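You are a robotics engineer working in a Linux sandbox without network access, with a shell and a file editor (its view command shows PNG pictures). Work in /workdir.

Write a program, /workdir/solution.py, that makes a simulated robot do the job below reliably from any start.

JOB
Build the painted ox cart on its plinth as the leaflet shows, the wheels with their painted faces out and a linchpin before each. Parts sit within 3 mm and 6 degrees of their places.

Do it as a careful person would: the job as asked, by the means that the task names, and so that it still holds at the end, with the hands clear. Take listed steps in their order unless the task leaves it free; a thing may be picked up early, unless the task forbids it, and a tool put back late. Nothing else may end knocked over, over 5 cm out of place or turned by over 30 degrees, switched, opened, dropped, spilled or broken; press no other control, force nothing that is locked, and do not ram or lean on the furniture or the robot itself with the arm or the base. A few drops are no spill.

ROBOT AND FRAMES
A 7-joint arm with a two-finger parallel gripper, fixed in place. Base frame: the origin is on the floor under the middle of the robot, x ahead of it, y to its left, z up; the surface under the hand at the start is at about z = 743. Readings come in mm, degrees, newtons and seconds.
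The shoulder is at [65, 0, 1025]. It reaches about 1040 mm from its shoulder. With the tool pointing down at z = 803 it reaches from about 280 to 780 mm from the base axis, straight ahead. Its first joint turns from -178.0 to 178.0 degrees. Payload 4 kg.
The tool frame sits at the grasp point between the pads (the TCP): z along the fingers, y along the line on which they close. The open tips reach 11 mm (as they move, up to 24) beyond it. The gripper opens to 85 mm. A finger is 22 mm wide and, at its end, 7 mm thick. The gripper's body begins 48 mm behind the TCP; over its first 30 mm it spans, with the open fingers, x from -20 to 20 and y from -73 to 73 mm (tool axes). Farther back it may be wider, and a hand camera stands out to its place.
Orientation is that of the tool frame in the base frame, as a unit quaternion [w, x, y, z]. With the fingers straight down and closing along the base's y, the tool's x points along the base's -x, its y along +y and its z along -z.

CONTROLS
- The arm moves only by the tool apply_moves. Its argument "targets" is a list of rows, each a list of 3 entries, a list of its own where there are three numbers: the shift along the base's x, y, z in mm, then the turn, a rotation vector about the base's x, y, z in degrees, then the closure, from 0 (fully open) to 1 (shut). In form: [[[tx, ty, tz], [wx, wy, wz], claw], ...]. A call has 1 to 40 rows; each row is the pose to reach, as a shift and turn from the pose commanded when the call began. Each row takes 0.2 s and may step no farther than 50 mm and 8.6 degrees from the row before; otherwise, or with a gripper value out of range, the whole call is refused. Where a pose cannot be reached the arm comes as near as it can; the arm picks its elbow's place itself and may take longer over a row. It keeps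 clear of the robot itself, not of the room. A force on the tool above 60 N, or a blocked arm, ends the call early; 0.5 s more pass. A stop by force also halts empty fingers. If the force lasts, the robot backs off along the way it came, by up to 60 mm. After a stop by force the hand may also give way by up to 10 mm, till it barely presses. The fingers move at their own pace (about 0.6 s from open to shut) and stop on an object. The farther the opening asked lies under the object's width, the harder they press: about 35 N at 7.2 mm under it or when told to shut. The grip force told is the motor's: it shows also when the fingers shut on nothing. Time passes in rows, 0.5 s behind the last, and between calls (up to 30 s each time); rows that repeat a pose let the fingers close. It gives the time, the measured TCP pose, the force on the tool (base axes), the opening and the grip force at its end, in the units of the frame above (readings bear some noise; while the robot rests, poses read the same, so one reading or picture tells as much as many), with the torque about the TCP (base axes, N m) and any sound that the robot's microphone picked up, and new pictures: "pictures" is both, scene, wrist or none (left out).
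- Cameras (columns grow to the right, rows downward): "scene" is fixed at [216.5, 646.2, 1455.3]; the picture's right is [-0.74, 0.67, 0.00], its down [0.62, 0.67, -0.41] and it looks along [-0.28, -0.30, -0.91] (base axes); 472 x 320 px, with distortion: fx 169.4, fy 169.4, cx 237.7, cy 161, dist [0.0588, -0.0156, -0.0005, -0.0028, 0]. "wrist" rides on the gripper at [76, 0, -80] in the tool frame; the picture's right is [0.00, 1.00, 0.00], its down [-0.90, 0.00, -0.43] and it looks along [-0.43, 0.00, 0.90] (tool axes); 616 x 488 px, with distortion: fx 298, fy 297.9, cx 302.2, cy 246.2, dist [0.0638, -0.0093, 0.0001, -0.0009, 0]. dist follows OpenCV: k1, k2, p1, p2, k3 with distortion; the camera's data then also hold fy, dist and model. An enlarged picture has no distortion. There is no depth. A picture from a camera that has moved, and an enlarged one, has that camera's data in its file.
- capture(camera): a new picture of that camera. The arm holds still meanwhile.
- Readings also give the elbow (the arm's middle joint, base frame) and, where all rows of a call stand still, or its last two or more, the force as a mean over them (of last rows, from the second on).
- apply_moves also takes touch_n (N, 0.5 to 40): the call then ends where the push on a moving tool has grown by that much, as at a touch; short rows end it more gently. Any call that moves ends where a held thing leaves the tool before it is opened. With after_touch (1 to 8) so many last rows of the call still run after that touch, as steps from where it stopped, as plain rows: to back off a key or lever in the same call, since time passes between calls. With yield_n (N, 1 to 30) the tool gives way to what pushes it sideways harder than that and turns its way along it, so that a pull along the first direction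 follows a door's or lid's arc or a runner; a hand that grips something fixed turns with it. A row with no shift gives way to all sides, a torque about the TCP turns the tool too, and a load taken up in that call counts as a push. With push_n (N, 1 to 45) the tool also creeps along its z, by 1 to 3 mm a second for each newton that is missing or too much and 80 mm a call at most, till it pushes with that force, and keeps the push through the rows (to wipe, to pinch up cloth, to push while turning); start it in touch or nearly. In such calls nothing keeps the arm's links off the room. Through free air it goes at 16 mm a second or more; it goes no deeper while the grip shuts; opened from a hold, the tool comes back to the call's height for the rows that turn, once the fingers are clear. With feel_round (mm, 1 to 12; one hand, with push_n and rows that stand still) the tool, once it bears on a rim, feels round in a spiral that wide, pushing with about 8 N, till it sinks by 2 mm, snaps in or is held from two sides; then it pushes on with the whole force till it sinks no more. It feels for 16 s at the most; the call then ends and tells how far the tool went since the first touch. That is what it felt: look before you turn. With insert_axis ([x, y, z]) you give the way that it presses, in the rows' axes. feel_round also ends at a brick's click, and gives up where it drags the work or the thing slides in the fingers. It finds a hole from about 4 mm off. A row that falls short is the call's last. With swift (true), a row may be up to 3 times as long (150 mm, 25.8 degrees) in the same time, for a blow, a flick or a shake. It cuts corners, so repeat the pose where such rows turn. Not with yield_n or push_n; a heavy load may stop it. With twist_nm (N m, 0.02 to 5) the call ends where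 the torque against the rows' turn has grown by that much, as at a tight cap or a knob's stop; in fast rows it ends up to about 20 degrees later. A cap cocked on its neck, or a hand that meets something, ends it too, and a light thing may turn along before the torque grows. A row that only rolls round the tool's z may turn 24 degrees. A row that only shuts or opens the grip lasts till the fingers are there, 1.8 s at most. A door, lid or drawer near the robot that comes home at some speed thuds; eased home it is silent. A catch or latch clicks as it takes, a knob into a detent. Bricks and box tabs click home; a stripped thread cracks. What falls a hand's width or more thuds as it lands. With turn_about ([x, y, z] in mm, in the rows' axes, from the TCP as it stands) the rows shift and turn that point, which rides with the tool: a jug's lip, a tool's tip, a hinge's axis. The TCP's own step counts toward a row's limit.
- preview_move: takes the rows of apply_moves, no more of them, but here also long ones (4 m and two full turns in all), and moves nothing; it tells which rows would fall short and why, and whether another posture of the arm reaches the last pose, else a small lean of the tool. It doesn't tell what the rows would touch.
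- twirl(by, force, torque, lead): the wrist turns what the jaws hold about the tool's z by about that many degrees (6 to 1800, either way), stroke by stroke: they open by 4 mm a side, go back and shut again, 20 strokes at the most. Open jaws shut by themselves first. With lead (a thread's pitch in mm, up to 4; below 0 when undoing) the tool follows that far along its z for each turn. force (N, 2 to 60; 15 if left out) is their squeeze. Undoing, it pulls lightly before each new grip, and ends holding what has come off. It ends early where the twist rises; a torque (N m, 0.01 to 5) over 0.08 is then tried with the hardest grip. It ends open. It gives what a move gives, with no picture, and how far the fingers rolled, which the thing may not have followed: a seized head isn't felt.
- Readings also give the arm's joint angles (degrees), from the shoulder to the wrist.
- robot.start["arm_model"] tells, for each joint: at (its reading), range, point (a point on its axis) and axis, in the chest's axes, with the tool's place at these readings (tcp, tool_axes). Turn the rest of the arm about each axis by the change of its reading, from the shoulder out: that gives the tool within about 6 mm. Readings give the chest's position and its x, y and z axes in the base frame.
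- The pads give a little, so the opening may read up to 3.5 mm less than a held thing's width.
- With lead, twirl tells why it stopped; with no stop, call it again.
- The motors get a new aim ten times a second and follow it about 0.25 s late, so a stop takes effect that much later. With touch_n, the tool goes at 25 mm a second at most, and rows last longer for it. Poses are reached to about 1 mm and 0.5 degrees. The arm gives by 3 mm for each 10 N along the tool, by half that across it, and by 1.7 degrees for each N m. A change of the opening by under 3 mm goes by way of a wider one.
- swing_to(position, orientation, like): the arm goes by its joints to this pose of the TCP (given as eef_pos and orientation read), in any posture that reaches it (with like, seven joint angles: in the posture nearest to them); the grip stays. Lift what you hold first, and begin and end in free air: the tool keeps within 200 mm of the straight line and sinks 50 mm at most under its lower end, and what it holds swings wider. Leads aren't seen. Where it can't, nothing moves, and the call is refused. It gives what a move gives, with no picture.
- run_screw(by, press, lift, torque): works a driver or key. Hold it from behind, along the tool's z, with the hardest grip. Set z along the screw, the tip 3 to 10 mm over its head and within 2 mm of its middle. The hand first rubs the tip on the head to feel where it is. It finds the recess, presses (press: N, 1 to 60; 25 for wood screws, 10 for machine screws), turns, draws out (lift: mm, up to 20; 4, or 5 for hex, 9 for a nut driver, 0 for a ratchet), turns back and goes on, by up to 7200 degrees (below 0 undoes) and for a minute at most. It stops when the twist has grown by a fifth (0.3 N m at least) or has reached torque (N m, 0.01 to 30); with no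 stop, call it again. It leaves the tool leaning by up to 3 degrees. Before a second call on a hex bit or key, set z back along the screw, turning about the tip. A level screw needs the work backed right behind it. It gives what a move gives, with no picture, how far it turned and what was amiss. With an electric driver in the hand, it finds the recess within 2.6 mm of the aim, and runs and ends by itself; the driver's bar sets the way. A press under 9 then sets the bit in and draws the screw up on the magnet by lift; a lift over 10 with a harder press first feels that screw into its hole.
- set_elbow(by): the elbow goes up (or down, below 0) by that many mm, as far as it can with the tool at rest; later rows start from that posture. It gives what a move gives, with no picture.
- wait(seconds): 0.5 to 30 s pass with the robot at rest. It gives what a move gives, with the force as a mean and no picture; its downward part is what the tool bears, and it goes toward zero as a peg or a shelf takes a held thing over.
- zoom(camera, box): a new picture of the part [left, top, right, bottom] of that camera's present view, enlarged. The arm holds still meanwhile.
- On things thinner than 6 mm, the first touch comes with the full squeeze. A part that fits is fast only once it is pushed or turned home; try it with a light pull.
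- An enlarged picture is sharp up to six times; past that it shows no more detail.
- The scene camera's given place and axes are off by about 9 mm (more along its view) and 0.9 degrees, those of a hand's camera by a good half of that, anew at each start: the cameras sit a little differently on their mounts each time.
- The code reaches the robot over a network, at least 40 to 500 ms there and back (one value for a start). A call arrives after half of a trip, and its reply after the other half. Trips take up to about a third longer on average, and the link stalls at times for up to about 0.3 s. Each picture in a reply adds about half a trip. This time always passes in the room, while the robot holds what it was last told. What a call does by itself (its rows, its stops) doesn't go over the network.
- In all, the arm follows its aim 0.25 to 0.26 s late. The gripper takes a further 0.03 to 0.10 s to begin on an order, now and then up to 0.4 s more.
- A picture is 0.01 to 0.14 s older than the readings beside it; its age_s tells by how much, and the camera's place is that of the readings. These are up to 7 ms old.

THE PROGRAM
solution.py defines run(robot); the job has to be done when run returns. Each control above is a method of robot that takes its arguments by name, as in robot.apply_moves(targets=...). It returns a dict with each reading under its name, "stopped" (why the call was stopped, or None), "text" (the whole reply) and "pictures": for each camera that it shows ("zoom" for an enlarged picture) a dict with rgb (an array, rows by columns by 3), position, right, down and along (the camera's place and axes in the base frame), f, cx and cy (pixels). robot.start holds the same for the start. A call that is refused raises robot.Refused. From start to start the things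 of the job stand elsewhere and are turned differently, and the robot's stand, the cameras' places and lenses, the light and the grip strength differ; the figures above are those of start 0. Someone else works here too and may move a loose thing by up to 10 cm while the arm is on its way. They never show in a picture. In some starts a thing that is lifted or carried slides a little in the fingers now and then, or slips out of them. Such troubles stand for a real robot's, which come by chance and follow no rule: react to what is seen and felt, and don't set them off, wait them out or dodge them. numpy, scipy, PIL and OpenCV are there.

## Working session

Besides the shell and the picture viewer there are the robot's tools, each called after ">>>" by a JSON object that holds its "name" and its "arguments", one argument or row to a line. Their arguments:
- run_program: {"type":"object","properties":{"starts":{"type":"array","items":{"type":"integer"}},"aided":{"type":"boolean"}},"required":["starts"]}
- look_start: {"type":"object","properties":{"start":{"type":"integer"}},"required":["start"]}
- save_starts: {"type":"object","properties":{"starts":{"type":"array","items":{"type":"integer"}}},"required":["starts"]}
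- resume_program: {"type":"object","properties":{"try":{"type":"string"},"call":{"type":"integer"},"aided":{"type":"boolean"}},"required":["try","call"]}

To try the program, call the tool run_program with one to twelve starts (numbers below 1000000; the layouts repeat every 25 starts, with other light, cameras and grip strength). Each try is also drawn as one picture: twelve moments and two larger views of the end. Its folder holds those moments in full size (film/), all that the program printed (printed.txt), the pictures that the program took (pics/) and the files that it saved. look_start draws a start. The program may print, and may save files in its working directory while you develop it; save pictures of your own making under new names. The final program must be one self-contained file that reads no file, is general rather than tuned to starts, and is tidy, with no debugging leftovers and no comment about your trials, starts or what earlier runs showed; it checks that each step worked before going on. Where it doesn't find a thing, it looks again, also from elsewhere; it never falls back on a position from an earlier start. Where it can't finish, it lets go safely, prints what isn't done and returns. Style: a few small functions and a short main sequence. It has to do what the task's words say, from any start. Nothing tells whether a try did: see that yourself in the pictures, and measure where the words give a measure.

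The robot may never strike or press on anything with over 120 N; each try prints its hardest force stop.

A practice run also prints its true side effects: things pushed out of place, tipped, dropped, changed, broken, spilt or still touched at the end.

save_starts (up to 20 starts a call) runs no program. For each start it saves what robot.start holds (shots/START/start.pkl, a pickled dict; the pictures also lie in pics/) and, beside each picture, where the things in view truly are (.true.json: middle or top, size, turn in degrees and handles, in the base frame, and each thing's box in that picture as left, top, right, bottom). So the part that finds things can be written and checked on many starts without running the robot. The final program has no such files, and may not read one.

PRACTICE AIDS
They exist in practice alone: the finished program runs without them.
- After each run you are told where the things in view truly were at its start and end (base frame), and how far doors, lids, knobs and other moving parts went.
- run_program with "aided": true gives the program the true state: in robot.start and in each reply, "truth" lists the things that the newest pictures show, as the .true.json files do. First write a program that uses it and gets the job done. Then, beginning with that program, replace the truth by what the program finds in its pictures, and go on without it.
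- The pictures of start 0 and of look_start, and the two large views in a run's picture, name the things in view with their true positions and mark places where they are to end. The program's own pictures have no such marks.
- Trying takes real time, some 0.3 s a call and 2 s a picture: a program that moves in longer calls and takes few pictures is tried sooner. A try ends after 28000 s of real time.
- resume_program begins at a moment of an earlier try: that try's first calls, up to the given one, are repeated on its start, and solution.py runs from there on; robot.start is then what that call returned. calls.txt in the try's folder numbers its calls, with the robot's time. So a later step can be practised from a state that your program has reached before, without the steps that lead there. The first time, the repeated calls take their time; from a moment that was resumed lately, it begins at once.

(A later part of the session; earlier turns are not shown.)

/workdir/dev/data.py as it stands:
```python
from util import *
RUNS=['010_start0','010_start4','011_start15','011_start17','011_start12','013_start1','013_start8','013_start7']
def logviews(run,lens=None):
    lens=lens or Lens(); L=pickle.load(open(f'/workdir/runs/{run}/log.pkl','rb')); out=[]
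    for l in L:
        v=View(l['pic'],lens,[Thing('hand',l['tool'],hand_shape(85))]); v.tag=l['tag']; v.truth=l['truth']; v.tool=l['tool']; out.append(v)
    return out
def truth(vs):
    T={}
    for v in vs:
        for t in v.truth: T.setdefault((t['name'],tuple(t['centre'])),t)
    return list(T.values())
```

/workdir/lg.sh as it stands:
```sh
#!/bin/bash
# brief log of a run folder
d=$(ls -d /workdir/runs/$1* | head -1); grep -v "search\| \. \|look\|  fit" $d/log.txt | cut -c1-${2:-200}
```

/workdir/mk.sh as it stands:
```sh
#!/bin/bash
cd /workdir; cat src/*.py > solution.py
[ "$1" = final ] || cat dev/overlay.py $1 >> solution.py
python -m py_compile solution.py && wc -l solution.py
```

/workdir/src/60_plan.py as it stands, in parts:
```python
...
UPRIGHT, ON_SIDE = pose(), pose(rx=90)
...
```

```bash
cd /workdir; cat src/60* src/70*
```

```text
# ---------------------------------------------------------------- grips and seats

class Kind:
    """How a part may be gripped, how it may lie on the table, and how it goes home.

    The twins are the turns that leave the part the same. It goes home over a depth, the way that its own axes give,
    and it is the point lead that has to be in line.
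    """

    def __init__(self, spots, twins, lying, depth, way=(0, 0, -1), lead=(0, 0, 0)):
        self.spots, self.twins, self.lying = spots, twins, lying
        self.depth, self.way, self.lead = depth, np.array(way), np.array(lead)


def turns(step, axis="rz"):
    return [pose(**{axis: angle}) for angle in range(0, 360, step)]


def across(width, frames, cost=0.0, sides=turns(180)):
    """Spots to grip, the better first: the pads close along each frame's y, on a width."""
    return [(width, cost + 0.4 * rank, frame @ side) for rank, frame in enumerate(frames) for side in sides]


def board_spots(*xs):
    return across(5, [pose(x, 0, 51 - abs(x) / 5) for x in xs]) + across(61, [pose(z=30.5, rx=90)], 6)


UPRIGHT, ON_SIDE = pose(), pose(rx=90)
KINDS = {
    "plinth": Kind(across(16, [pose(0, -210, 80, rz=90)]), [], [UPRIGHT], 0),
    "axle": Kind(across(20, [pose(x, 0, 14) for x in (0, 25, -25)])
                 + across(13, [pose(x, 0, 10, rx=roll) for roll in (90, 78, 102) for x in (72, -72)], 6),
                 turns(180), [UPRIGHT, ON_SIDE], 46),
    "pole": Kind(across(16, [pose(0, y, 7, rz=90 * np.sign(y)) for y in (55, 45, 20, -45, -20, -60)], 0, [pose()])
                 + across(14, [pose(0, y, 7, rx=90) for y in (20, -20, -50)], 6),
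                 [pose(), pose(z=14, ry=180)], [UPRIGHT, pose(ry=90)], 40, lead=(0, 82.5, 7)),
    "bed": Kind(across(40, [pose(0, y, 29, rz=90) for y in (0, 25, -25)]), turns(180), [UPRIGHT], 12),
    "wheel": Kind(across(12, [pose(6, 0, 51, rz=90)]) + across(26, [pose(16)], 6, turns(30, "rx")),
                  turns(15, "rx"), [UPRIGHT, pose(ry=-90), pose(ry=90)], 38, way=(-1, 0, 0)),
    "linchpin": Kind(across(12, [pose(z=z) for z in (12, 9, 15)]) + across(38, [pose(z=1, rx=90)], 6),
                     turns(20), [pose(ry=90)], 18, lead=(0, 0, -16)),
    "stake": Kind(across(18, [pose(z=43)], 0, turns(90)), turns(90), [ON_SIDE], 14, lead=(0, 0, -14)),
    "long board": Kind(board_spots(0, 20, -20), turns(180), [ON_SIDE], 60),
    "short board": Kind(board_spots(0, 10, -10), turns(180), [ON_SIDE], 60),
    "yoke": Kind(across(16, [pose(z=17)]) + across(14, [pose(x, 0, 16.8, rx=90) for x in (35, -35)], 6),
                 turns(180), [UPRIGHT, ON_SIDE], 22),
}

# The leaflet's steps: a part, the part that it sits on, and its seat there.
STEPS = [("axle", "plinth", pose(z=66.8)), ("pole", "axle", pose(0, -82.5, 20)), ("bed", "plinth", pose(z=100.8)),
         *[("wheel", "axle", side @ pose(58.5, 0, 9.7)) for side in turns(180)],
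         *[("linchpin", "axle", side @ pose(84, 0, 16.5)) for side in turns(180)],
         *[("stake", "bed", pose(45 * i, 69 * j, 16)) for i, j in FOUR],
         *[("long board", "bed", side @ pose(45, 0, 16, rz=90)) for side in turns(180)],
         *[("short board", "bed", side @ pose(0, 69, 16)) for side in turns(180)],
         ("yoke", "plinth", pose(0, -210, 94.8))]


class Seat:
    """A place for a part: a pose on a host (None: on the table), which it reaches over a depth along a way."""

    def __init__(self, host, at, depth, way=(0, 0, -1), lead=(0, 0, 0), twin=pose(), cost=0.0):
        self.host, self.at, self.twin, self.cost = host, at, twin, cost
        self.depth, self.own_way, self.lead = depth, np.array(way), np.array(lead)

    @property
    def frame(self):
        return self.host.pose if self.host else np.eye(4)

    @property
    def way(self):
        return self.frame[:3, :3] @ self.own_way

    def pose(self, out=0.0):
        """The part's pose on the seat, or a distance before it."""
        return self.frame @ motion(-out * self.own_way) @ self.at @ self.twin


class PoleSeat(Seat):
    """The pole lies in the axle's notch and points at the plinth's front peg."""

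    def __init__(self, plinth, *args, **options):
        super().__init__(*args, **options)
        self.plinth = plinth

    @property
    def frame(self):
        peg_in_host = put(inv(self.host.pose) @ self.plinth.pose, [0, -210, 0])
        return self.host.pose @ pose(rz=heading(peg_in_host) + 90)


def seats_for(bench, name, host_name, at):
    """A step's seat, once for each of the part's twins."""
    kind, host = KINDS[name], next(thing for thing in bench.cart if thing.name == host_name)
    make = partial(PoleSeat, bench.cart[0]) if name == "pole" else Seat
    return [make(host, at, kind.depth, at[:3, :3] @ kind.way, kind.lead, twin) for twin in kind.twins]


class Grip:
    """A way to take a part: hold is the tool's pose on it, once the pads have tipped the part by slant."""

    def __init__(self, part, hold, slant, width, cost):
        self.part, self.hold, self.slant, self.width, self.cost = part, hold, slant, width, cost
        self.opening = None

    @property
    def tool(self):
        return self.part.pose @ self.slant @ self.hold


def lean_of(tool):
    return np.degrees(np.arccos(np.clip(-tool[2, 2], -1, 1)))


def lean_cost(tool):
    return (lean_of(tool) / 25) ** 2 if lean_of(tool) < 95 else np.inf


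def strain(arm, tool):
    """What a pose costs: a lean, a stretched arm and a far turn of the first joint count against it."""
    joints = arm.joints(tool)
    return lean_cost(tool) + (max(35 - joints[3], 0) / 12) ** 2 + (max(joints[0] - 92, 0) / 6) ** 2


def withdrawn(tool, by):
    """The pose after sliding off what lies between the pads: upward, or backward if one pad is under it."""
    upward = unit([0, 0, 1] - tool[2, 1] * tool[:3, 1])
    return motion(by * (upward if abs(tool[2, 1]) < 0.6 else -tool[:3, 2])) @ tool


def room_for(tool, width, things):
    """What it costs that the hand is cramped at a pose, and the best of a few openings for it."""
    best = (np.inf, 0)
    for gap, price in ((8, 0), (5, 0.3), (3, 1.5)):
        opening, room = min(width + 2 * gap, 85), 5
        for by in (0, 12, 30, 60):
            hand = Thing("hand", withdrawn(tool, by), hand_shape(opening))
            room = clearance(hand, [MAST, *things], room) if room > 1.2 and lowest([hand]) > TABLE else 0
        if room > 1.2:
            best = min(best, (price + (5 - room) ** 2 / 4, opening))
        if room > 2.9:
            break
    return best


def pads_on(spot, width, floor):
    """How far the tool stands back from a spot so that the finger tips clear the floor, and how deep they bite."""
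    room = spot[2, 3] - floor - 1.6 - (width / 2 + 12) * abs(spot[2, 1])
    bite = min(8, room / (abs(spot[2, 0]) - spot[2, 2]))
    inset = min(11, (room + bite * spot[2, 2]) / max(abs(spot[2, 0]), 1e-3))
    return pose(x=(11 - inset) * np.sign(spot[2, 0]), z=bite - tip_reach(width)), bite


def grips_on(arm, part):
    """The grips within reach on a part as it lies. A part too far out is tipped toward the robot as the pads close."""
    floor = lowest([part])
    for (width, cost, frame), pitch in itertools.product(KINDS[part.name].spots, range(-180, 180, 10)):
        spot = part.pose @ frame @ facing_down(0, pitch)
        if lean_of(spot) > 62:
            continue
        pivot = np.r_[spot[:2, 3], floor if width < 6 else spot[2, 3]]
        for tilt in sorted(range(-21, 22, 3), key=abs):
            tip = motion(turn=tilt * unit(np.cross([0, 0, 1], spot[:3, 1])), about=pivot)
            back, bite = pads_on(tip @ spot, width, floor)
            tool = tip @ spot @ back
            if bite > 2.2 and arm.reaches(tool) and arm.reaches(withdrawn(tool, 25)):
                yield Grip(part, inv(part.pose) @ spot @ back, inv(part.pose) @ tip @ part.pose, width,
                           cost + strain(arm, tool) + (tilt / 3) ** 2 + max(4.5 - bite, 0) ** 2 / 4)
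                break


def choose_seat(bench, hold, width, seats, limit=np.inf):
    """The cheapest of the seats for a part held so: its cost, the seat (or None) and the opening to let go with."""
    arm, options, best = bench.arm, [], (limit, None, 0)
    for seat in seats:
        home = seat.pose() @ hold
        if seat.cost + lean_cost(home) < limit and arm.reaches(home) and arm.reaches(seat.pose(seat.depth + 12) @ hold):
            options.append((seat.cost + strain(arm, home), seat, home))
    for cost, seat, home in sorted(options, key=lambda option: option[0]):
        if cost < best[0]:
            price, opening = room_for(home, width, bench.things)
            if cost + price < best[0]:
                best = (cost + price, seat, opening)
    return best


def choose_grip(bench, parts, seats=None, limit=np.inf):
    """The cheapest grip on one of the parts that (if seats are given) can bring it to one of them, or None."""
    best = None
    for grip in sorted((grip for part in parts for grip in grips_on(bench.arm, part)), key=lambda grip: grip.cost):
        if seats and grip.cost + min(seat.cost + lean_cost(seat.pose() @ grip.hold) for seat in seats) > limit - 0.01:
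            continue
        price, grip.opening = room_for(grip.tool, grip.width, [t for t in bench.things if t is not grip.part])
        grip.cost += price
        if seats is not None and grip.cost < limit:
            cost, seat, _ = choose_seat(bench, grip.hold, grip.width, seats, limit - grip.cost)
            grip.cost += cost if seat else np.inf
        if grip.cost < limit:
            best, limit = grip, grip.cost
    return best


def within_reach(arm, name, seats, shift=(0, 0, 0)):
    """Tells whether a part, in its best grip, can be brought over one of the seats, were they shifted."""
    holds = [KINDS[name].spots[0][2] @ facing_down(0, pitch) @ pose(z=-16) for pitch in (0, 20, -20)]
    return any(arm.reaches(motion(shift) @ seat.pose(seat.depth + 20) @ hold) for seat in seats for hold in holds)


def lying_kit(name, turn):
    """A part alone, in one of its ways to lie, with its middle over the origin."""
    thing = Thing(name, turn)
    return [(name, motion(-np.r_[thing.middle[:2], lowest([thing])]) @ turn)]


def rests_for(bench, name):
    """Places to set a part down and take a new grip: free slots of the rack for a board, else a free spot."""
    if "board" in name:
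        rack, *boards = next(group for group in bench.groups if group[0].name == "board rack")
        slots = [at for _, at in BOARD_SLOTS if all(length((rack.pose @ at - b.pose)[:3, 3]) > 30 for b in boards)]
        on_end = lying_kit(name, pose(ry=90))[0][1]
        return [Seat(rack, slot @ side @ stand, 12) for slot in slots for side in turns(180)
                for stand in [on_end] + [UPRIGHT] * (name == "short board" or slot[1, 3] > 0)]
    spot, (_, stand) = bench.free_spot(), *lying_kit(name, KINDS[name].lying[0])
    return [Seat(None, motion(spot) @ turn @ stand, 0) for turn in turns(30) if name != "wheel"]


def detours_for(bench, name, seats):
    """The rests from where a part can be brought to one of the seats, once for each of its twins."""
    detours = []
    for rest in rests_for(bench, name):
        if clearance(Thing(name, rest.pose(20)), bench.things) > 5:
            if grip := choose_grip(bench, [Thing(name, rest.pose())], seats, 20):
                detours += [Seat(rest.host, rest.at, rest.depth, twin=twin, cost=grip.cost) for twin in KINDS[name].twins]
    return detours


# ---------------------------------------------------------------- building

def watch(bench, thing, views):
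    """Adds a picture to the views; fits what is held, and a thing with its group. A group that is gone is sought."""
    views.append(bench.look())
    if bench.held:
        bench.track_held(views[-1])
    if thing:
        group = bench.group_of(thing)
        if not bench.track(group, views):
            bench.find_again(group, thing.middle)
            raise Setback(f"the {group[0].name} was not where it had been")
        if thing is not group[0]:
            fit([Body([thing], SEATED)], views[-2:], bench.things, (1.5, 1, 0.7))


def let_go(bench, opening, top):
    """Opens the fingers, slides them off and rises over a height."""
    arm, bench.held = bench.arm, None
    arm.grip(opening)
    arm.probe(withdrawn(arm.aim, 25), 4, 8)
    arm.go(bench.overhead(arm.aim, top + 30))


def grasp(bench, grip):
    """Comes down on a part, looking at it on the way, and shuts the fingers on it."""
    arm, part, views = bench.arm, grip.part, []
    top = highest([part])
    above = top + 8 - lowest([Thing("hand", grip.tool, hand_shape(grip.opening))])
    arm.grip(grip.opening)
    bench.travel(bench.overhead(grip.tool, top + 70))
    watch(bench, part, views)
    arm.go(withdrawn(grip.tool, above))
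    watch(bench, part, views)
    arm.go(withdrawn(grip.tool, above - 4))
    if not arm.probe(grip.tool) or length((grip.tool - arm.pose)[:3, 3]) < 2.5:
        arm.grip(0)
        if -4 < arm.width - grip.width < 6:
            return
    let_go(bench, grip.opening, top)
    raise Setback(f"the fingers did not get hold of the {part.name}")


def fetch(bench, grip):
    """Picks a part up and sees how it sits in the fingers. Gives the seat that it came from."""
    arm, part, base = bench.arm, grip.part, bench.group_of(grip.part)[0]
    grasp(bench, grip)
    origin = Seat(None, part.pose, 0) if base is part else Seat(base, inv(base.pose) @ part.pose, 20)
    untipped = inv(arm.pose) @ part.pose
    bench.set_apart(part)
    bench.held, bench.in_hand, bench.held_width = part, inv(grip.hold), grip.width
    arm.go(withdrawn(arm.aim, 25), step=4)
    arm.go(bench.overhead(arm.aim, TABLE + 50))
    if length(turn_between(untipped, bench.in_hand)) > 2:
        bench.track_held(bench.look(), between(bench.in_hand, untipped, 4)[1:], SKEWED)
    return origin


def offset_to(bench, seat):
    """How far the held part still has to go to a seat, and the shift that would bring it in line."""
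    miss = put(seat.pose(), seat.lead) - put(bench.arm.pose @ bench.in_hand, seat.lead)
    return miss @ seat.way, miss - (miss @ seat.way) * seat.way


def line_up(bench, seat, out, aside=(0, 0, 0)):
    """Brings the held part to a distance before its seat."""
    arm, tool = bench.arm, motion(aside) @ seat.pose(out) @ inv(bench.in_hand)
    if length(turn_between(arm.pose, tool)) < 0.6:
        tool = arm.shifted_to(tool, put(bench.in_hand, seat.lead))
    arm.go(tool)


def insert(bench, seat):
    """Feeds the held part home. Where it catches, the hand feels for the way in, looks, and lines it up again."""
    arm, out, aside = bench.arm, seat.depth + 3, np.zeros(3)
    for _ in range(7):
        line_up(bench, seat, out, aside)
        arm.probe(motion((out + 2.5) * seat.way) @ arm.aim, step=1.3, force=3)
        caught_at, _ = offset_to(bench, seat)
        if caught_at > 2:
            arm.feel_for_hole(seat.way)
        watch(bench, seat.host, [])
        gap, miss = offset_to(bench, seat)
        note("gap", caught_at, gap, inv(seat.pose()) @ arm.pose @ bench.in_hand)
        if gap < 2 and length(miss) < 3:
            return
        out, aside = max(gap, 0) + 2.5, -miss * (gap < caught_at - 2)
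        if length(miss) > 3:
            break
    arm.probe(motion((gap - seat.depth - 10) * seat.way) @ arm.aim, force=15)
    raise Setback(f"the {bench.held.name} does not go home")


def confirm(bench, part, seat):
    """Tells whether the pictures show a part, just let go, on its seat; if in doubt, from more sides."""
    views = [bench.look()]
    for stances in ([], [(40, 10, 230), (-40, 10, 230)]):
        views += bench.close_views(part.middle, stances)
        bench.track(bench.group_of(seat.host), views[-1:])
        quality = fit([Body([part], SETTLING)], views, bench.things, (4, 2, 1))
        error = length(put(part.pose, part.shape.corners) - put(seat.pose(), part.shape.corners)).max()
        note("confirm", quality, error, inv(seat.pose()) @ part.pose)
        if quality > 0.3 and error < 4:
            return True
    return False


def deliver(bench, seat, opening):
    """Carries the held part to a seat, looking at it on the way, sets it there and lets go."""
    arm, part, views = bench.arm, bench.held, []
    top = highest(bench.group_of(seat.host)) if seat.host else TABLE + 30
    near = seat.pose(seat.depth + 12) @ inv(bench.in_hand)
    aside = near[:3, 1] * [1, 1, 0] * np.sign(near[:3, 1] @ (arm.shoulder - near[:3, 3])) * 70
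    bench.travel(bench.overhead(motion(aside) @ near, top + 25))
    watch(bench, seat.host, views)
    arm.go(bench.overhead(seat.pose(seat.depth + 12) @ inv(bench.in_hand), top + 15))
    for out in (12, 5):
        line_up(bench, seat, seat.depth + out)
        watch(bench, seat.host, views)
    insert(bench, seat)
    part.pose = arm.pose @ bench.in_hand
    bench.groups.append([part])
    let_go(bench, opening, highest([part]))
    if seat.host:
        if not confirm(bench, part, seat):
            raise Setback(f"the {part.name} did not stay on its seat")
        bench.set_apart(part)
        bench.group_of(seat.host).append(part)
        part.pose = seat.frame @ seat.at


def slide_plinth(bench, shifts):
    """Slides the plinth by its front post, by the first of the shifts that there is room for."""
    arm, cart = bench.arm, bench.cart
    others = [MAST, *(thing for thing in bench.things if thing not in cart)]
    free = (shift for shift in shifts if all(clearance(Thing(thing.name, motion(shift * share) @ thing.pose), others) > 3
                                             for thing in cart for share in (0.3, 0.65, 1)))
    shift, grip = next(free, None), choose_grip(bench, cart[:1])
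    if shift is None or grip is None:
        return
    grasp(bench, grip)
    arm.go(motion(shift) @ arm.aim, step=4)
    for thing in cart:
        thing.pose = motion(shift) @ thing.pose
    bench.slid += shift
    let_go(bench, grip.opening, highest(cart))
    watch(bench, cart[0], [])


def bring_into_reach(bench, name, seats):
    """Draws the plinth nearer if a seat is too far out; before the last step, it goes back to near its old place."""
    arm, slid = bench.arm, bench.slid
    if name == STEPS[-1][0] and length(slid) > 35:
        slide_plinth(bench, [-slid * share for share in (1, 1 - 30 / length(slid))])
    if not within_reach(arm, name, seats):
        inward = unit((arm.shoulder - seats[0].pose()[:3, 3]) * [1, 1, 0])
        shifts = (put(pose(rz=turn), size * inward) for size in range(10, 200, 10) for turn in (0, 20, -20, 40, -40))
        slide_plinth(bench, (shift for shift in shifts if within_reach(arm, name, seats, shift - 6 * inward)))


def plan(bench, name, seats):
    """A grip on a loose part of this name and where to take it: to the seats, or to a rest for a better grip."""
    parts = [thing for thing in bench.things if thing.name == name and thing not in bench.cart]
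    detours = lru_cache(lambda: detours_for(bench, name, seats))
    for limit, is_direct in itertools.product((10.5, 20, np.inf), (True, False)):
        targets = seats if is_direct else detours()
        if grip := choose_grip(bench, parts, targets, limit):
            note("plan", name, grip.cost, grip.tool, grip.width, grip.opening, grip.slant, is_direct)
            return grip, targets
    raise Setback(f"there is no grip that brings the {name} to its seat")


def recover(bench):
    """After a setback: a part that has left the fingers is looked for."""
    arm = bench.arm
    arm.follow([arm.aim] * 3)
    if bench.held and arm.width < 1.2:
        part, bench.held = bench.held, None
        note("DROPPED", part.name)
        bench.find_again([part], arm.pose[:3, 3])
        bench.groups.append([part])


def mount(bench, name, host_name, at):
    """Does one step of the leaflet."""
    seats = seats_for(bench, name, host_name, at)
    for _ in range(8):
        try:
            if not bench.held:
                bring_into_reach(bench, name, seats)
                grip, targets = plan(bench, name, seats)
                origin = fetch(bench, grip)
            _, seat, opening = choose_seat(bench, inv(bench.in_hand), grip.width, targets)
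            deliver(bench, seat or origin, opening or grip.opening)
            if seat in seats:
                return
        except Setback as setback:
            print(f"Setback: {setback}.")
            recover(bench)
    raise Setback(f"the {name} could not be seated")


def run(robot):
    bench = Bench(robot)
    bench.survey()
    for step in STEPS:
        mount(bench, *step)
```

```bash
cd /workdir; cat dev/overlay.py dev/p1.py dev/resume.py dev/show.py dev/util.py; ls tmp/*.pkl runs
```

```text
# ======== development overlay ========
import pickle, time, os, traceback, warnings
warnings.simplefilter("ignore")
np.set_printoptions(suppress=True, precision=2, linewidth=200)
_LOG = open("log.txt", "w"); _REC = []; _S = dict(n=0, bench=None, calls=0)
def desc(M):
    return '[%.1f %.1f %.1f | %.1f %.1f %.1f]' % (*M[:3, 3], *Rotation.from_matrix(M[:3, :3]).as_euler('xyz', degrees=True))
def _fmt(x):
    if isinstance(x, np.ndarray) and x.shape == (4, 4): return desc(x)
    if isinstance(x, (float, np.floating)): return '%.2f' % x
    return str(x)
def note(*a):
    b = _S['bench']
    _LOG.write('%6.1f c%-3d %s\n' % (b.arm.reading['time'] if b else 0, _S['calls'], ' '.join(map(_fmt, a)))); _LOG.flush()
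_print = print
def print(*a):
    note('PRINT', *a); _print(*a)
_init = Bench.__init__
def _binit(self, robot):
    _init(self, robot); _S['bench'] = self
Bench.__init__ = _binit
_call = Arm.call
def _c(self, control, aim, **k):
    try: r = _call(self, control, aim, **k)
    except self.robot.Refused as e:
        note('   REFUSED', control, str(e)[:150], aim, np.round(k.get('like', []))); raise
    finally: _S['calls'] += 1
    ex = {a: b for a, b in k.items() if a not in ('targets', 'position', 'orientation', 'like')}
    t = k.get('targets')
    note('   .', control[:5], (len(t), np.round(t[-1][0], 1).tolist(), round(t[-1][2], 2)) if t else '', ex or '', self.pose, 'e', (self.pose - aim)[:3, 3].round(1), 'w%.1f' % self.width,
         'F', self.reading.get('ft_force'), (r or '')[:75])
    if (r and 'as much as was asked' not in r) or 'feel_round' in k or 'sound' in self.reading['text'] or 'thud' in self.reading['text']: note('     TEXT', self.reading['text'].replace('\n', ' / ')[:700])
    return r
Arm.call = _c
_look = Bench.look
def _l(self):
    cap = self.arm.robot.capture; got = {}
    class R:
        def __getattr__(s, n): return getattr(rob, n)
        def capture(s, **k):
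            got.update(cap(**k)); return got
    rob = self.arm.robot; self.arm.robot = R()
    try: v = _look(self)
    finally: self.arm.robot = rob
    _S['n'] += 1; _S['calls'] += 1; v.n = _S['n']; v.truth = got.get('truth')
    pic = dict(got['pictures']['wrist']); pic['rgb'] = cv2.imencode('.jpg', pic['rgb'], [1, 97, cv2.IMWRITE_JPEG_SAMPLING_FACTOR, cv2.IMWRITE_JPEG_SAMPLING_FACTOR_444])[1]
    _REC.append(dict(n=v.n, pic=pic, tool=self.arm.pose, width=self.arm.width, truth=v.truth, mount=self.lens.mount, gains=self.lens.gains, call=_S['calls'],
                     groups=[[(t.name, t.pose) for t in g] for g in self.groups], held=self.held and self.held.name, in_hand=self.in_hand, fits=[]))
    note('  look', v.n)
    return v
Bench.look = _l
_fit = fit
def fit(bodies, views, scene, *a, **k):
    q = _fit(bodies, views, scene, *a, **k)
    if len(bodies) < 3 and hasattr(views[-1], 'n') and not _S.get('search'):
        for b in bodies:
            note('     fit', [v.n for v in views], b.things[0].name, len(b.things), 'q', b.quality, 'n', b.seen, b.moved)
            _REC[views[-1].n - 1]['fits'].append(([(t.name, t.pose) for t in b.things], b.quality))
    elif len(bodies) > 3:
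        note('mount', views[0].lens.mount, views[0].lens.gains, ' '.join('%s %.2f z%.1f;' % (b.things[0].name, b.quality, b.things[0].pose[2, 3] - TABLE) for b in bodies))
    return q
_search = search
def search(kit, *a, **k):
    _S['search'] = 1; r = _search(kit, *a, **k); _S['search'] = 0; note('   search', kit[0][0], r[0], r[1][0].pose if r[1] else ''); return r
_run = run
def run(robot):
    t0 = time.process_time()
    try: _run(robot)
    except Exception:
        note(traceback.format_exc()); _print(traceback.format_exc()[-400:])
    finally:
        note('cpu', time.process_time() - t0); pickle.dump(_REC, open('rec.pkl', 'wb'))
from data import *
import util
util.note=lambda *a:None
class R: start=pickle.load(open('../shots/0/start.pkl','rb'))
def mk(r):
    G,_,_=pickle.load(open(f'../tmp/{r}.pkl','rb')); b=Bench(R); b.groups=[[Thing(*t) for t in g] for g in G]
    for g in b.groups:
        m=motion([0,0,TABLE-lowest(g)])
        for t in g: t.pose=m@t.pose
    b.area=ConvexHull(np.vstack([put(t.pose,t.shape.corners)[:,:2] for t in b.things])).equations
    return b
def fake_draw(b):
    util.grasp=lambda b,g:None; b.arm.go=lambda *a,**k:None; util.let_go=lambda *a:None; util.watch=lambda *a:None
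fake=lambda:0
def do(b,name,hn,at,thr=4):
    seats=seats_for(b,name,hn,at); fake_draw(b)
    for k in range(3):
        t0=time.time(); p0=b.cart[0].pose
        try: bring_into_reach(b,name,seats); g,T=plan(b,name,seats)
        except Setback: print('  ',name,'NONE %.1f'%(time.time()-t0)); part=[t for t in b.things if t.name==name and t not in b.cart][0]; break
        part=g.part; tool=g.tool; b.set_apart(part); c,seat,op=choose_seat(b,g.hold,g.width,T)
        mv=length((b.cart[0].pose-p0)[:3,3])
        if g.cost>thr or time.time()-t0>4 or mv or seat not in seats: print('  ',name,'%.1f'%g.cost,'lean %d %d'%(lean_of(tool),lean_of(seat.pose()@g.hold)),'w',g.width,g.opening,op,'cam',int(np.sign(tool[2,0])),'tilt %d'%length(turn_between(np.eye(4),g.slant)),'t%.0f'%(time.time()-t0),'DRAW %d'%mv if mv else '','' if seat in seats else 'DETOUR')
        if seat in seats: break
        part.pose=seat.pose()
        if seat.host: b.group_of(seat.host).append(part)
        else: b.groups.append([part])
    b.set_apart(part); part.pose=seats[0].frame@at; b.cart.append(part)
if __name__=='__main__':
  for r in sys.argv[1:] or RUNS:
    b=mk(r); print(r)
    for st in STEPS: do(b,*st)
import glob
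def restore(robot, run, call, closure=1.0):
    R = pickle.load(open(sorted(glob.glob(f'/workdir/runs/{run}*'))[0] + '/rec.pkl', 'rb'))
    r = next((r for r in R if r['call'] > call), R[-1])
    b = Bench(robot); b.groups = [[Thing(*t) for t in g] for g in r['groups']]; b.lens.mount = r['mount']; b.lens.gains = r['gains']
    b.arm.closure = closure; _S['calls'] = call
    if r['held']: b.held = Thing(r['held'], r['tool'] @ r['in_hand']); b.in_hand = r['in_hand']
    return b
from util import *
R=loadrec(sys.argv[1]); ims=[]; raw='raw' in sys.argv
for n in map(int,sys.argv[2].split(',')):
    r=R[n-1]; b=bench_at(r); v=view_at(r,b); th=b.things
    for things,q in r['fits']:
        for name,P in things:
            c=[t for t in th+v.riders if t.name==name]
            if c: min(c,key=lambda t:length((t.pose-P)[:3,3])).pose=P
    im=draw(v,[] if raw else [t for t in th+v.riders[1:] if t.name!='leaflet'],th,int(sys.argv[4]) if len(sys.argv)>4 else 1)
    cv2.putText(im,str(n),(5,20),0,.7,(255,255,0),2); ims.append(im)
mont(ims,'../tmp/a.png',int(sys.argv[3]) if len(sys.argv)>3 else 3)
import glob,json,sys,pickle,time,os
import numpy as np
from PIL import Image
np.set_printoptions(suppress=True,precision=2,linewidth=160)
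for _f in sorted(glob.glob('/workdir/src/*.py')): exec(compile(open(_f).read(),_f,'exec'))
sys.path.insert(0,'/workdir')
from mont import mont
def loadpic(f):
    d=json.load(open(f[:-3]+'json')); d={k:(np.array(v) if isinstance(v,list) else v) for k,v in d.items()}; d['rgb']=np.array(Image.open(f).convert('RGB')); return d
CAM0=pose_of([77,0,-82],np.c_[[0,1,0],[-.9023,0,-.431],[-.431,0,.9023]])
def loadview(f,lens,w=85):
    v=View(loadpic(f),lens); v.name=f; v.riders=[Thing('hand',v.reported@inv(CAM0),hand_shape(w))]; return v
def draw(v,things,scene,S=1,crop=None):
    im=cv2.resize(np.clip(v.rgb,0,255).astype(np.uint8),None,fx=S,fy=S,interpolation=cv2.INTER_CUBIC)
    for t in things:
        P,N,a,b=outline(t,v,scene)
        if not len(P): continue
        uv=v.project(put(t.pose,P)); off,w=match_edges(v,uv,N,a,b,3)
        for p,o,ww in zip(uv,off,w):
            c=(0,255,0) if ww>0 and abs(o)<1.2 else (255,255,0) if ww>0 else (255,0,255)
            x,y=((p+.5)*S-.5).round().astype(int); im[y:y+1+(S>1),x:x+1+(S>1)]=c
    return im
def desc(M):
    return '%7.1f %7.1f %6.1f | %6.1f %6.1f %6.1f'%(*M[:3,3],*Rotation.from_matrix(M[:3,:3]).as_euler('xyz',degrees=True))
def loadrec(run):
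    d=sorted(glob.glob(f'/workdir/runs/{run}*'))[0]
    return pickle.load(open(d+'/rec.pkl','rb'))
class FakeRobot: start=pickle.load(open('/workdir/shots/0/start.pkl','rb'))
def bench_at(r):
    b=Bench(FakeRobot); b.groups=[[Thing(*t) for t in g] for g in r['groups']]; b.lens.mount=r['mount']; b.lens.gains=r['gains']
    b.arm.reading=dict(b.arm.reading); b.arm.reading.update(eef_pos=r['tool'][:3,3],orientation=np.roll(Rotation.from_matrix(r['tool'][:3,:3]).as_quat(),1),gripper_width=r['width'])
    if r['held']: b.held=Thing(r['held'],r['tool']@r['in_hand']); b.in_hand=r['in_hand']
    return b
def view_at(r,b=None):
    b=b or bench_at(r); p=dict(r['pic']); p['rgb']=cv2.imdecode(p['rgb'],1); return View(p,b.lens,b.load(r['tool']))
tmp/010_start0.pkl
tmp/010_start4.pkl
tmp/011_start12.pkl
tmp/011_start15.pkl
tmp/011_start17.pkl
tmp/013_start1.pkl
tmp/013_start7.pkl
tmp/013_start8.pkl
tmp/018_start2.pkl
tmp/018_start3.pkl
tmp/018_start5.pkl
tmp/018_start7.pkl

runs:
002_start1
004_start6
005_start6
006_start2
007_start2
008_start2
009_start2
010_start0
010_start1
010_start4
010_start7
011_start1
011_start12
011_start15
011_start17
011_start7
011_start8
012_start1
012_start15
013_start1
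013_start7
013_start8
014_start15
015_start15
016_start15
017_start15
018_start2
018_start3
018_start5
018_start7
019_start7
```

```bash
cd /workdir; python - <<'E'
import re
p='src/60_plan.py'; s=open(p).read()
s=s.replace('''for stand in [on_end] + [UPRIGHT] * (name == "short board" or slot[1, 3] > 0)]''','''for stand in ([on_end, UPRIGHT] if name == "short board" or slot[1, 3] > 0 else [on_end])]''')
open(p,'w').write(s)
E
cd dev; (time python p1.py 010_start0 010_start4 011_start12 011_start15 011_start17 013_start1 > ../tmp/pa.txt 2>&1 &  python p1.py 013_start7 013_start8 018_start2 018_start3 018_start5 > ../tmp/pb.txt 2>&1; wait); cat ../tmp/pa.txt ../tmp/pb.txt
```

```text
010_start0
   linchpin 7.3 lean 40 50 w 12 28 28 cam 1 tilt 0 t1  
   linchpin 7.6 lean 9 9 w 12 28 28 cam -1 tilt 0 t18  DETOUR
   linchpin 7.1 lean 39 50 w 12 28 28 cam -1 tilt 0 t1  
   yoke 25.9 lean 15 0 w 16 32 32 cam 1 tilt 15 t1  
010_start4
   linchpin 7.7 lean 29 59 w 12 28 28 cam -1 tilt 0 t1  
   linchpin 14.0 lean 10 9 w 38 48 54 cam -1 tilt 0 t15  DETOUR
   linchpin 7.1 lean 49 40 w 12 28 28 cam -1 tilt 0 t1  
   long board 4.2 lean 6 0 w 5 21 21 cam -1 tilt 6 t0  
   long board 16.5 lean 12 0 w 5 21 21 cam 1 tilt 12 t2  
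011_start12
   linchpin 7.2 lean 40 50 w 12 28 28 cam 1 tilt 0 t0  
   linchpin 7.1 lean 0 0 w 12 28 28 cam 1 tilt 0 t7  DETOUR
   linchpin 7.1 lean 39 50 w 12 28 28 cam -1 tilt 0 t0  
   yoke 5.5 lean 6 0 w 16 32 32 cam 1 tilt 6 t0  
011_start15
   axle 7.7 lean 20 20 w 20 36 36 cam -1 tilt 6 t0  
   wheel 0.7 lean 0 0 w 12 28 28 cam 0 tilt 0 t1 DRAW 10 
   linchpin 8.4 lean 30 59 w 12 28 28 cam -1 tilt 0 t1  
   linchpin 7.1 lean 0 0 w 12 28 28 cam -1 tilt 0 t6  DETOUR
   linchpin 7.1 lean 39 50 w 12 28 28 cam -1 tilt 0 t0  
011_start17
   bed 50.5 lean 23 9 w 40 56 56 cam 1 tilt 20 t2  
   wheel 0.7 lean 0 0 w 12 28 28 cam 0 tilt 0 t0 DRAW 20 
   linchpin 7.8 lean 40 50 w 12 28 28 cam -1 tilt 0 t1  
   linchpin 8.8 lean 19 70 w 12 28 28 cam 1 tilt 0 t0  
   short board 0.3 lean 9 10 w 5 21 21 cam -1 tilt 0 t0 DRAW 30 
   yoke 1.3 lean 0 0 w 16 32 32 cam 0 tilt 0 t0 DRAW 46 
013_start1
   linchpin 7.3 lean 39 50 w 12 28 28 cam -1 tilt 0 t1  
   linchpin 14.2 lean 0 0 w 38 54 54 cam 1 tilt 0 t8  DETOUR
   linchpin 7.1 lean 39 50 w 12 28 28 cam -1 tilt 0 t0  
013_start7
   linchpin 7.1 lean 39 50 w 12 28 28 cam -1 tilt 0 t2  
   linchpin 9.4 lean 20 70 w 12 22 28 cam -1 tilt 0 t0  
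013_start8
   linchpin 8.2 lean 39 50 w 12 28 28 cam -1 tilt 0 t2  
   linchpin 8.8 lean 30 59 w 12 28 28 cam 1 tilt 0 t1  
   short board 0.3 lean 9 10 w 5 21 21 cam -1 tilt 0 t0 DRAW 70 
   yoke 31.2 lean 33 30 w 16 32 32 cam -1 tilt 14 t2 DRAW 69 
018_start2
   linchpin 10.3 lean 20 70 w 12 28 28 cam 1 tilt 0 t1  
   linchpin 8.8 lean 19 19 w 12 28 28 cam 1 tilt 0 t7  DETOUR
   linchpin 7.1 lean 39 50 w 12 28 28 cam -1 tilt 0 t0  
018_start3
   linchpin 9.6 lean 29 59 w 12 28 28 cam -1 tilt 0 t1  
   linchpin 10.1 lean 20 70 w 12 28 28 cam -1 tilt 0 t1  
   short board 0.0 lean 0 0 w 5 21 21 cam 0 tilt 0 t1 DRAW 80 
   yoke 8.8 lean 30 29 w 16 32 32 cam 1 tilt 6 t3 DRAW 80 DETOUR
018_start5
   linchpin 8.8 lean 19 70 w 12 28 28 cam 1 tilt 0 t1  
   linchpin 19.3 lean 9 90 w 38 54 54 cam 1 tilt 0 t10  
   yoke 0.8 lean 0 0 w 16 32 32 cam 0 tilt 0 t0 DRAW 19 
real	1m26.389s
user	1m33.309s
sys	0m0.272s
```

```bash
cd /workdir; ./mk.sh
```

```text
1435 solution.py
```

>>> {"name": "run_program", "arguments": {
  "starts": [7,1]
}}

```text
start 7: the program ran to its end; ended at 838 s after 411 calls; force stops 0; side effects: none; picture: runs/020_start7/film.png
truly, at the start (base frame, mm): cart plinth middle [453.0, 227.0, 805.0], turned -43.0 degrees; cart axle middle [649.0, 53.0, 760.0], turned 123.0 degrees; cart pole middle [562.0, 155.0, 750.0], turned -44.0 degrees; cart bed middle [814.0, 69.0, 768.0], turned -126.0 degrees; cart wheel middle [267.0, 291.0, 804.0], turned 142.0 degrees; cart wheel middle [556.0, -2.0, 804.0], turned 145.0 degrees; linchpin middle [180.0, 307.0, 749.0], turned 58.0 degrees; linchpin middle [346.0, 378.0, 749.0], turned 3.0 degrees; grooved stake middle [80.0, 424.0, 796.0], turned -36.0 degrees; grooved stake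 middle [108.0, 463.0, 796.0], turned -36.0 degrees; grooved stake middle [118.0, 396.0, 796.0], turned -36.0 degrees; grooved stake middle [147.0, 435.0, 796.0], turned -36.0 degrees; long cart board middle [319.0, 574.0, 778.0], turned -55.0 degrees; short cart board middle [247.0, 523.0, 778.0], turned -55.0 degrees; long cart board middle [355.0, 600.0, 778.0], turned -55.0 degrees; short cart board middle [283.0, 549.0, 778.0], turned -55.0 degrees
truly, at the end (base frame, mm): cart plinth middle [453.0, 227.0, 805.0], turned -43.0 degrees; cart axle middle [506.0, 284.0, 827.0], turned -42.0 degrees; cart pole middle [450.0, 223.0, 837.0], turned -43.0 degrees; cart bed middle [506.0, 284.0, 869.0], turned -42.0 degrees; cart wheel middle [456.0, 329.0, 819.0], turned -133.0 degrees; linchpin middle [444.0, 340.0, 827.0], turned 46.0 degrees; grooved stake middle [426.0, 263.0, 887.0], turned -42.0 degrees; grooved stake middle [518.0, 366.0, 887.0], turned -42.0 degrees; grooved stake middle [493.0, 203.0, 887.0], turned -41.0 degrees; grooved stake middle [585.0, 306.0, 887.0], turned -42.0 degrees; long cart board middle [539.0, 254.0, 890.0], turned 48.0 degrees; short cart board middle [247.0, 523.0, 778.0], turned -55.0 degrees; long cart board middle [398.0, 351.0, 757.0], turned 72.0 degrees; short cart board middle [283.0, 549.0, 778.0], turned -55.0 degrees; ox yoke middle [632.0, 425.0, 755.0], turned -125.0 degrees; wheel rest middle [270.0, 289.0, 755.0], turned -37.0 degrees
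Setback: a move was stopped: stopped in row 1: the held thing left the tool; the commanded pose is now the measured one.
Looking for the axle.
Setback: the long board does not go home.
Setback: a swing was stopped: the held thing left the tool; the commanded pose is now the measured one.
Looking for the long board.
Setback: there is no grip that brings the long board to its seat.
Setback: there is no grip that brings the long board to its seat.
Setback: there is no grip that brings the long board to its seat.
Setback: there is no grip that brings the long board to its seat.
Setback: there is no grip that brings the long board to its seat.
Setback: there is no grip that brings the long board to its seat.
Traceback (most recent call last):
  File "solution.py", line 1431, in run
    try: _run(robot)
         ~~~~^^^^^^^
  File "solution.py", line 1361, in run
    mount(bench, *step)
    ~~~~~^^^^^^^^^^^^^^
  File "solution.py", line 1354, in mount
    raise Setback(f"the {name} could not be seated")
<run_path>.Setback: the long board could not be seated

start 1: the program ran to its end; ended at 1526 s after 666 calls; force stops 0; side effects: none; picture: runs/020_start1/film.png
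truly, at the start (base frame, mm): cart plinth middle [430.0, 288.0, 805.0], turned -45.0 degrees; cart axle middle [650.0, 248.0, 760.0], turned 43.0 degrees; cart pole middle [589.0, 256.0, 750.0], turned -48.0 degrees; cart bed middle [796.0, 61.0, 768.0], turned 26.0 degrees; cart wheel middle [276.0, 351.0, 804.0], turned 149.0 degrees; cart wheel middle [573.0, 52.0, 804.0], turned 169.0 degrees; linchpin middle [39.0, 556.0, 749.0], turned 99.0 degrees; linchpin middle [221.0, 263.0, 749.0], turned 134.0 degrees; grooved stake middle [76.0, 453.0, 796.0], turned -35.0 degrees; grooved stake middle [104.0, 492.0, 796.0], turned -35.0 degrees; grooved stake middle [116.0, 425.0, 796.0], turned -35.0 degrees; grooved stake middle [143.0, 465.0, 796.0], turned -35.0 degrees; long cart board middle [326.0, 640.0, 778.0], turned -15.0 degrees; short cart board middle [304.0, 555.0, 778.0], turned -15.0 degrees; long cart board middle [338.0, 683.0, 778.0], turned -15.0 degrees; short cart board middle [315.0, 598.0, 778.0], turned -15.0 degrees
truly, at the end (base frame, mm): cart plinth middle [429.0, 287.0, 805.0], turned -45.0 degrees; cart pole middle [425.0, 283.0, 844.0], turned -46.0 degrees; cart bed middle [486.0, 342.0, 870.0], turned -45.0 degrees; cart wheel middle [437.0, 389.0, 819.0], turned -134.0 degrees; linchpin middle [425.0, 401.0, 827.0], turned 43.0 degrees; grooved stake middle [406.0, 327.0, 893.0], turned -45.0 degrees; grooved stake middle [504.0, 424.0, 882.0], turned -45.0 degrees; grooved stake middle [469.0, 263.0, 893.0], turned -45.0 degrees; grooved stake middle [568.0, 360.0, 882.0], turned -46.0 degrees; long cart board middle [518.0, 311.0, 891.0], turned 44.0 degrees; short cart board middle [640.0, 649.0, 745.0], turned 55.0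 degrees; long cart board middle [455.0, 375.0, 891.0], turned 45.0 degrees; short cart board middle [315.0, 598.0, 778.0], turned -15.0 degrees; ox yoke middle [590.0, 450.0, 755.0], turned 131.0 degrees
Setback: the long board did not stay on its seat.
Setback: the long board does not go home.
Setback: the long board does not go home.
Setback: the long board does not go home.
Setback: the long board does not go home.
Setback: the long board does not go home.
Setback: the long board does not go home.
Setback: the short board does not go home.
Setback: the short board does not go home.
Setback: the short board does not go home.
Setback: the short board does not go home.
Setback: the short board does not go home.
Looking for the plinth.
Setback: the plinth was not where it had been.
Looking for the plinth.
Setback: the plinth was not where it had been.
Looking for the plinth.
A view is left out: a swing was stopped: the held thing left the tool; the commanded pose is now the measured one.
Setback: the plinth was not where it had been.
Looking for the short board.
Traceback (most recent call last):
  File "solution.py", line 1431, in run
    try: _run(robot)
         ~~~~^^^^^^^
  File "solution.py", line 1361, in run
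    mount(bench, *step)
    ~~~~~^^^^^^^^^^^^^^
  File "solution.py", line 1354, in mount
    raise Setback(f"the {name} could not be seated")
<run_path>.Setback: the short board could not be seated
```

```bash
cd /workdir; ./lg.sh 020_start7 170 | cut -c1-170 | head -120
```

```text
  70.1 c23  mount [-3.2 3.9 -5.7 | 0.3 0.0 0.6] [1.22 1.19 1.11] plinth 0.87 z0.4; axle 0.95 z0.0; pole 0.96 z0.1; bed 0.93 z0.4; yoke 0.91 z0.8; board rack 0.84 z0.2; st
  70.1 c23  mount [-3.2 3.9 -5.8 | 0.3 0.0 0.6] [1.22 1.19 1.11] plinth 0.87 z0.4; axle 0.95 z0.0; pole 0.96 z0.1; bed 0.93 z0.4; yoke 0.92 z0.8; board rack 0.84 z0.3; st
  70.1 c23  plan axle 0.22 [649.3 54.5 773.7 | 180.0 0.0 122.9] 20 36 [0.0 0.0 0.0 | 0.0 0.0 0.0] True
 127.1 c36       TEXT time: 127.1 / eef_pos: [648.6, 54.6, 823.8] / orientation: [-0.002, 0.48, 0.877, 0.0] / ft_force: [-0.5, -0.5, 0.5] / ft_torque: [0.02, 0.01, 0.01] 
 127.1 c36  PRINT Setback: a move was stopped: stopped in row 1: the held thing left the tool; the commanded pose is now the measured one.
 128.4 c37  DROPPED axle
 128.4 c37  PRINT Looking for the axle.
 141.4 c42  plan axle 0.03 [649.3 52.6 773.7 | 180.0 0.0 123.8] 20 36 [-0.0 0.0 0.0 | 0.0 0.0 -0.0] True
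 188.8 c65  gap 0.24 -0.77 [-0.2 0.1 -0.8 | 0.2 -1.2 -0.5]
 193.9 c69  confirm 0.98 1.11 [-0.0 0.2 -0.2 | -0.0 -0.4 -0.3]
 193.9 c69  plan pole 0.80 [576.4 171.0 769.5 | 180.0 0.0 46.0] 16 32 [0.0 0.0 0.0 | 0.0 0.0 -0.0] True
 231.4 c91  gap -1.24 -0.81 [0.5 -0.3 -0.3 | -0.4 0.0 -0.2]
 236.3 c95  confirm 1.00 1.70 [0.4 -0.2 -0.5 | -0.4 0.0 -0.1]
 236.3 c95  plan bed 1.12 [792.3 86.5 786.8 | 180.0 -10.0 -35.5] 40 56 [-0.0 0.0 0.0 | 0.0 0.0 0.0] True
 273.5 c119 gap 0.34 0.25 [-0.3 0.4 0.3 | -0.1 -0.1 -0.0]
 278.7 c123 confirm 0.98 1.28 [-0.1 0.5 -0.3 | -0.2 -0.1 -0.4]
 278.7 c123 plan wheel 0.69 [269.6 290.6 871.9 | 180.0 0.0 52.6] 12 28 [-0.0 0.0 0.0 | 0.0 0.0 -0.0] True
 321.5 c145 gap -1.01 -0.73 [-0.7 -0.6 0.3 | -0.1 -0.4 0.1]
 326.6 c149 confirm 0.83 0.96 [-0.7 -0.3 0.1 | -0.1 0.1 -0.1]
 326.6 c149 plan wheel 0.69 [553.8 0.7 871.9 | 180.0 0.0 -124.8] 12 28 [0.0 0.0 0.0 | 0.0 0.0 0.0] True
 365.3 c170      TEXT time: 365.3 / eef_pos: [443.0, 341.6, 886.2] / orientation: [0.0, 0.918, 0.397, -0.009] / ft_force: [-1.1, 0.3, 0.0] / mean force: [-0.72, 0.75, -0.
 365.3 c171 gap 37.07 22.80 [22.8 -0.9 0.5 | 0.2 -0.8 -0.7]
 373.7 c174      TEXT time: 373.7 / eef_pos: [451.1, 333.7, 886.2] / orientation: [0.004, 0.915, 0.403, -0.004] / ft_force: [-0.1, 0.6, -1.6] / mean force: [-1.24, 0.67, 
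 373.7 c175 gap 23.09 10.44 [10.4 -0.7 0.0 | 0.2 -0.1 -0.0]
 378.7 c178 gap -0.26 -0.38 [-0.4 -1.2 0.8 | -0.2 -0.4 -0.0]
 383.9 c182 confirm 0.95 1.27 [-0.5 -0.6 0.7 | -0.2 0.1 -0.1]
 383.9 c182 plan linchpin 7.75 [192.3 300.2 770.9 | -180.0 40.0 -31.3] 12 28 [0.0 0.0 -0.0 | -0.0 0.0 -0.0] True
 437.4 c205      TEXT time: 437.4 / eef_pos: [580.9, 207.9, 843.7] / orientation: [-0.368, 0.455, 0.782, 0.215] / ft_force: [0.7, -0.2, 0.2] / mean force: [-0.02, -0.43, 
 437.4 c206 gap 2.30 1.63 [-0.5 -1.3 1.6 | 0.2 0.5 1.5]
 442.8 c210 confirm 1.00 2.17 [-0.6 -1.4 1.3 | 0.2 0.2 1.9]
 442.8 c210 plan linchpin 7.12 [346.3 361.7 770.9 | 180.0 -40.0 93.8] 12 28 [0.0 0.0 0.0 | -0.0 0.0 0.0] True
 487.1 c235      TEXT time: 487.1 / eef_pos: [428.4, 355.0, 844.5] / orientation: [0.401, 0.325, 0.842, -0.155] / ft_force: [0.4, -0.3, 1.5] / mean force: [-0.41, 0.31, 0
 487.1 c236 gap 16.46 -0.14 [-1.7 0.0 -0.1 | -0.0 0.1 0.6]
 492.4 c240 confirm 0.83 1.94 [-1.7 0.1 0.7 | -0.0 0.2 0.6]
 492.4 c240 plan stake 0.00 [146.4 436.3 827.8 | 180.0 -0.0 -36.2] 18 34 [0.0 0.0 0.0 | 0.0 0.0 0.0] True
 536.1 c264 gap -1.38 -1.99 [-1.4 1.1 -2.0 | -0.3 0.1 0.3]
 541.9 c268 confirm 0.94 2.01 [-1.3 -0.0 -1.3 | 0.1 -0.2 0.0]
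 541.9 c268 plan stake 0.00 [118.1 397.2 827.8 | 180.0 -0.0 -36.2] 18 34 [-0.0 0.0 0.0 | 0.0 0.0 0.0] True
 576.5 c289 gap 0.09 0.50 [0.5 -0.1 0.5 | -0.0 -0.1 -0.0]
 582.2 c293 confirm 0.96 0.95 [0.4 0.1 0.7 | 0.1 -0.5 -0.0]
 582.2 c293 plan stake 0.00 [108.4 464.5 827.8 | 180.0 0.0 -36.2] 18 34 [0.0 0.0 0.0 | 0.0 0.0 0.0] True
 617.8 c314 gap -1.75 -1.63 [0.4 0.0 -1.6 | -0.4 -0.1 -0.4]
 623.3 c318 confirm 0.88 1.41 [-0.7 -0.4 -0.8 | -0.3 -0.3 -0.2]
 623.3 c318 plan stake 0.00 [80.2 426.3 827.8 | 180.0 0.0 -36.2] 18 34 [0.0 0.0 0.0 | 0.0 0.0 -0.0] True
 657.9 c339 gap 0.29 0.70 [0.1 0.1 0.7 | 0.0 0.2 -0.0]
 663.6 c343 confirm 0.90 0.94 [-0.1 0.2 0.8 | 0.0 -0.2 -0.3]
 663.6 c343 plan long board 0.00 [319.1 576.0 815.8 | 180.0 0.0 -54.7] 5 21 [0.0 0.0 0.0 | 0.0 0.0 -0.0] True
 707.1 c365 gap 1.14 -0.18 [-1.0 1.0 -0.2 | -0.1 0.7 -0.1]
 712.5 c369 confirm 0.95 1.35 [-0.8 0.2 -0.3 | 0.0 0.7 0.1]
 712.5 c369 plan long board 0.00 [354.6 600.7 815.8 | 180.0 0.0 -54.6] 5 21 [0.0 -0.0 0.0 | 0.0 0.0 0.0] True
 776.5 c391      TEXT time: 776.5 / eef_pos: [473.4, 316.0, 939.0] / orientation: [0.008, 0.919, 0.394, -0.026] / ft_force: [-0.6, -0.7, 3.6] / mean force: [0.01, 0.08, 2
 776.5 c392 gap 12.42 7.68 [0.6 1.2 7.7 | -0.0 0.0 -0.2]
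 797.0 c395      TEXT time: 797.0 / eef_pos: [470.8, 316.4, 938.7] / orientation: [0.01, 0.914, 0.406, -0.025] / ft_force: [-0.1, -1.1, 2.8] / mean force: [-0.01, -1.36, 
 797.0 c396 gap 7.67 5.23 [3.0 2.2 5.2 | -0.4 -2.8 0.2]
 803.2 c397 PRINT Setback: the long board does not go home.
 807.5 c400      TEXT time: 807.5 / eef_pos: [421.3, 361.7, 1028.1] / orientation: [0.016, 0.913, 0.405, -0.048] / ft_force: [0.4, 0.4, 0.0] / ft_torque: [-0.01, 0.01, 0.
 807.5 c400 PRINT Setback: a swing was stopped: the held thing left the tool; the commanded pose is now the measured one.
 808.9 c401 DROPPED long board
 808.9 c401 PRINT Looking for the long board.
 816.2 c405 PRINT Setback: there is no grip that brings the long board to its seat.
 820.7 c406 PRINT Setback: there is no grip that brings the long board to its seat.
 824.3 c407 PRINT Setback: there is no grip that brings the long board to its seat.
 827.8 c408 PRINT Setback: there is no grip that brings the long board to its seat.
 831.2 c409 PRINT Setback: there is no grip that brings the long board to its seat.
 834.6 c410 PRINT Setback: there is no grip that brings the long board to its seat.
 838.1 c411 Traceback (most recent call last):
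  File "solution.py", line 1431, in run
    try: _run(robot)
         ~~~~^^^^^^^
  File "solution.py", line 1361, in run
    mount(bench, *step)
    ~~~~~^^^^^^^^^^^^^^
  File "solution.py", line 1354, in mount
    raise Setback(f"the {name} could not be seated")
<run_path>.Setback: the long board could not be seated

 838.1 c411 cpu 120.22
```

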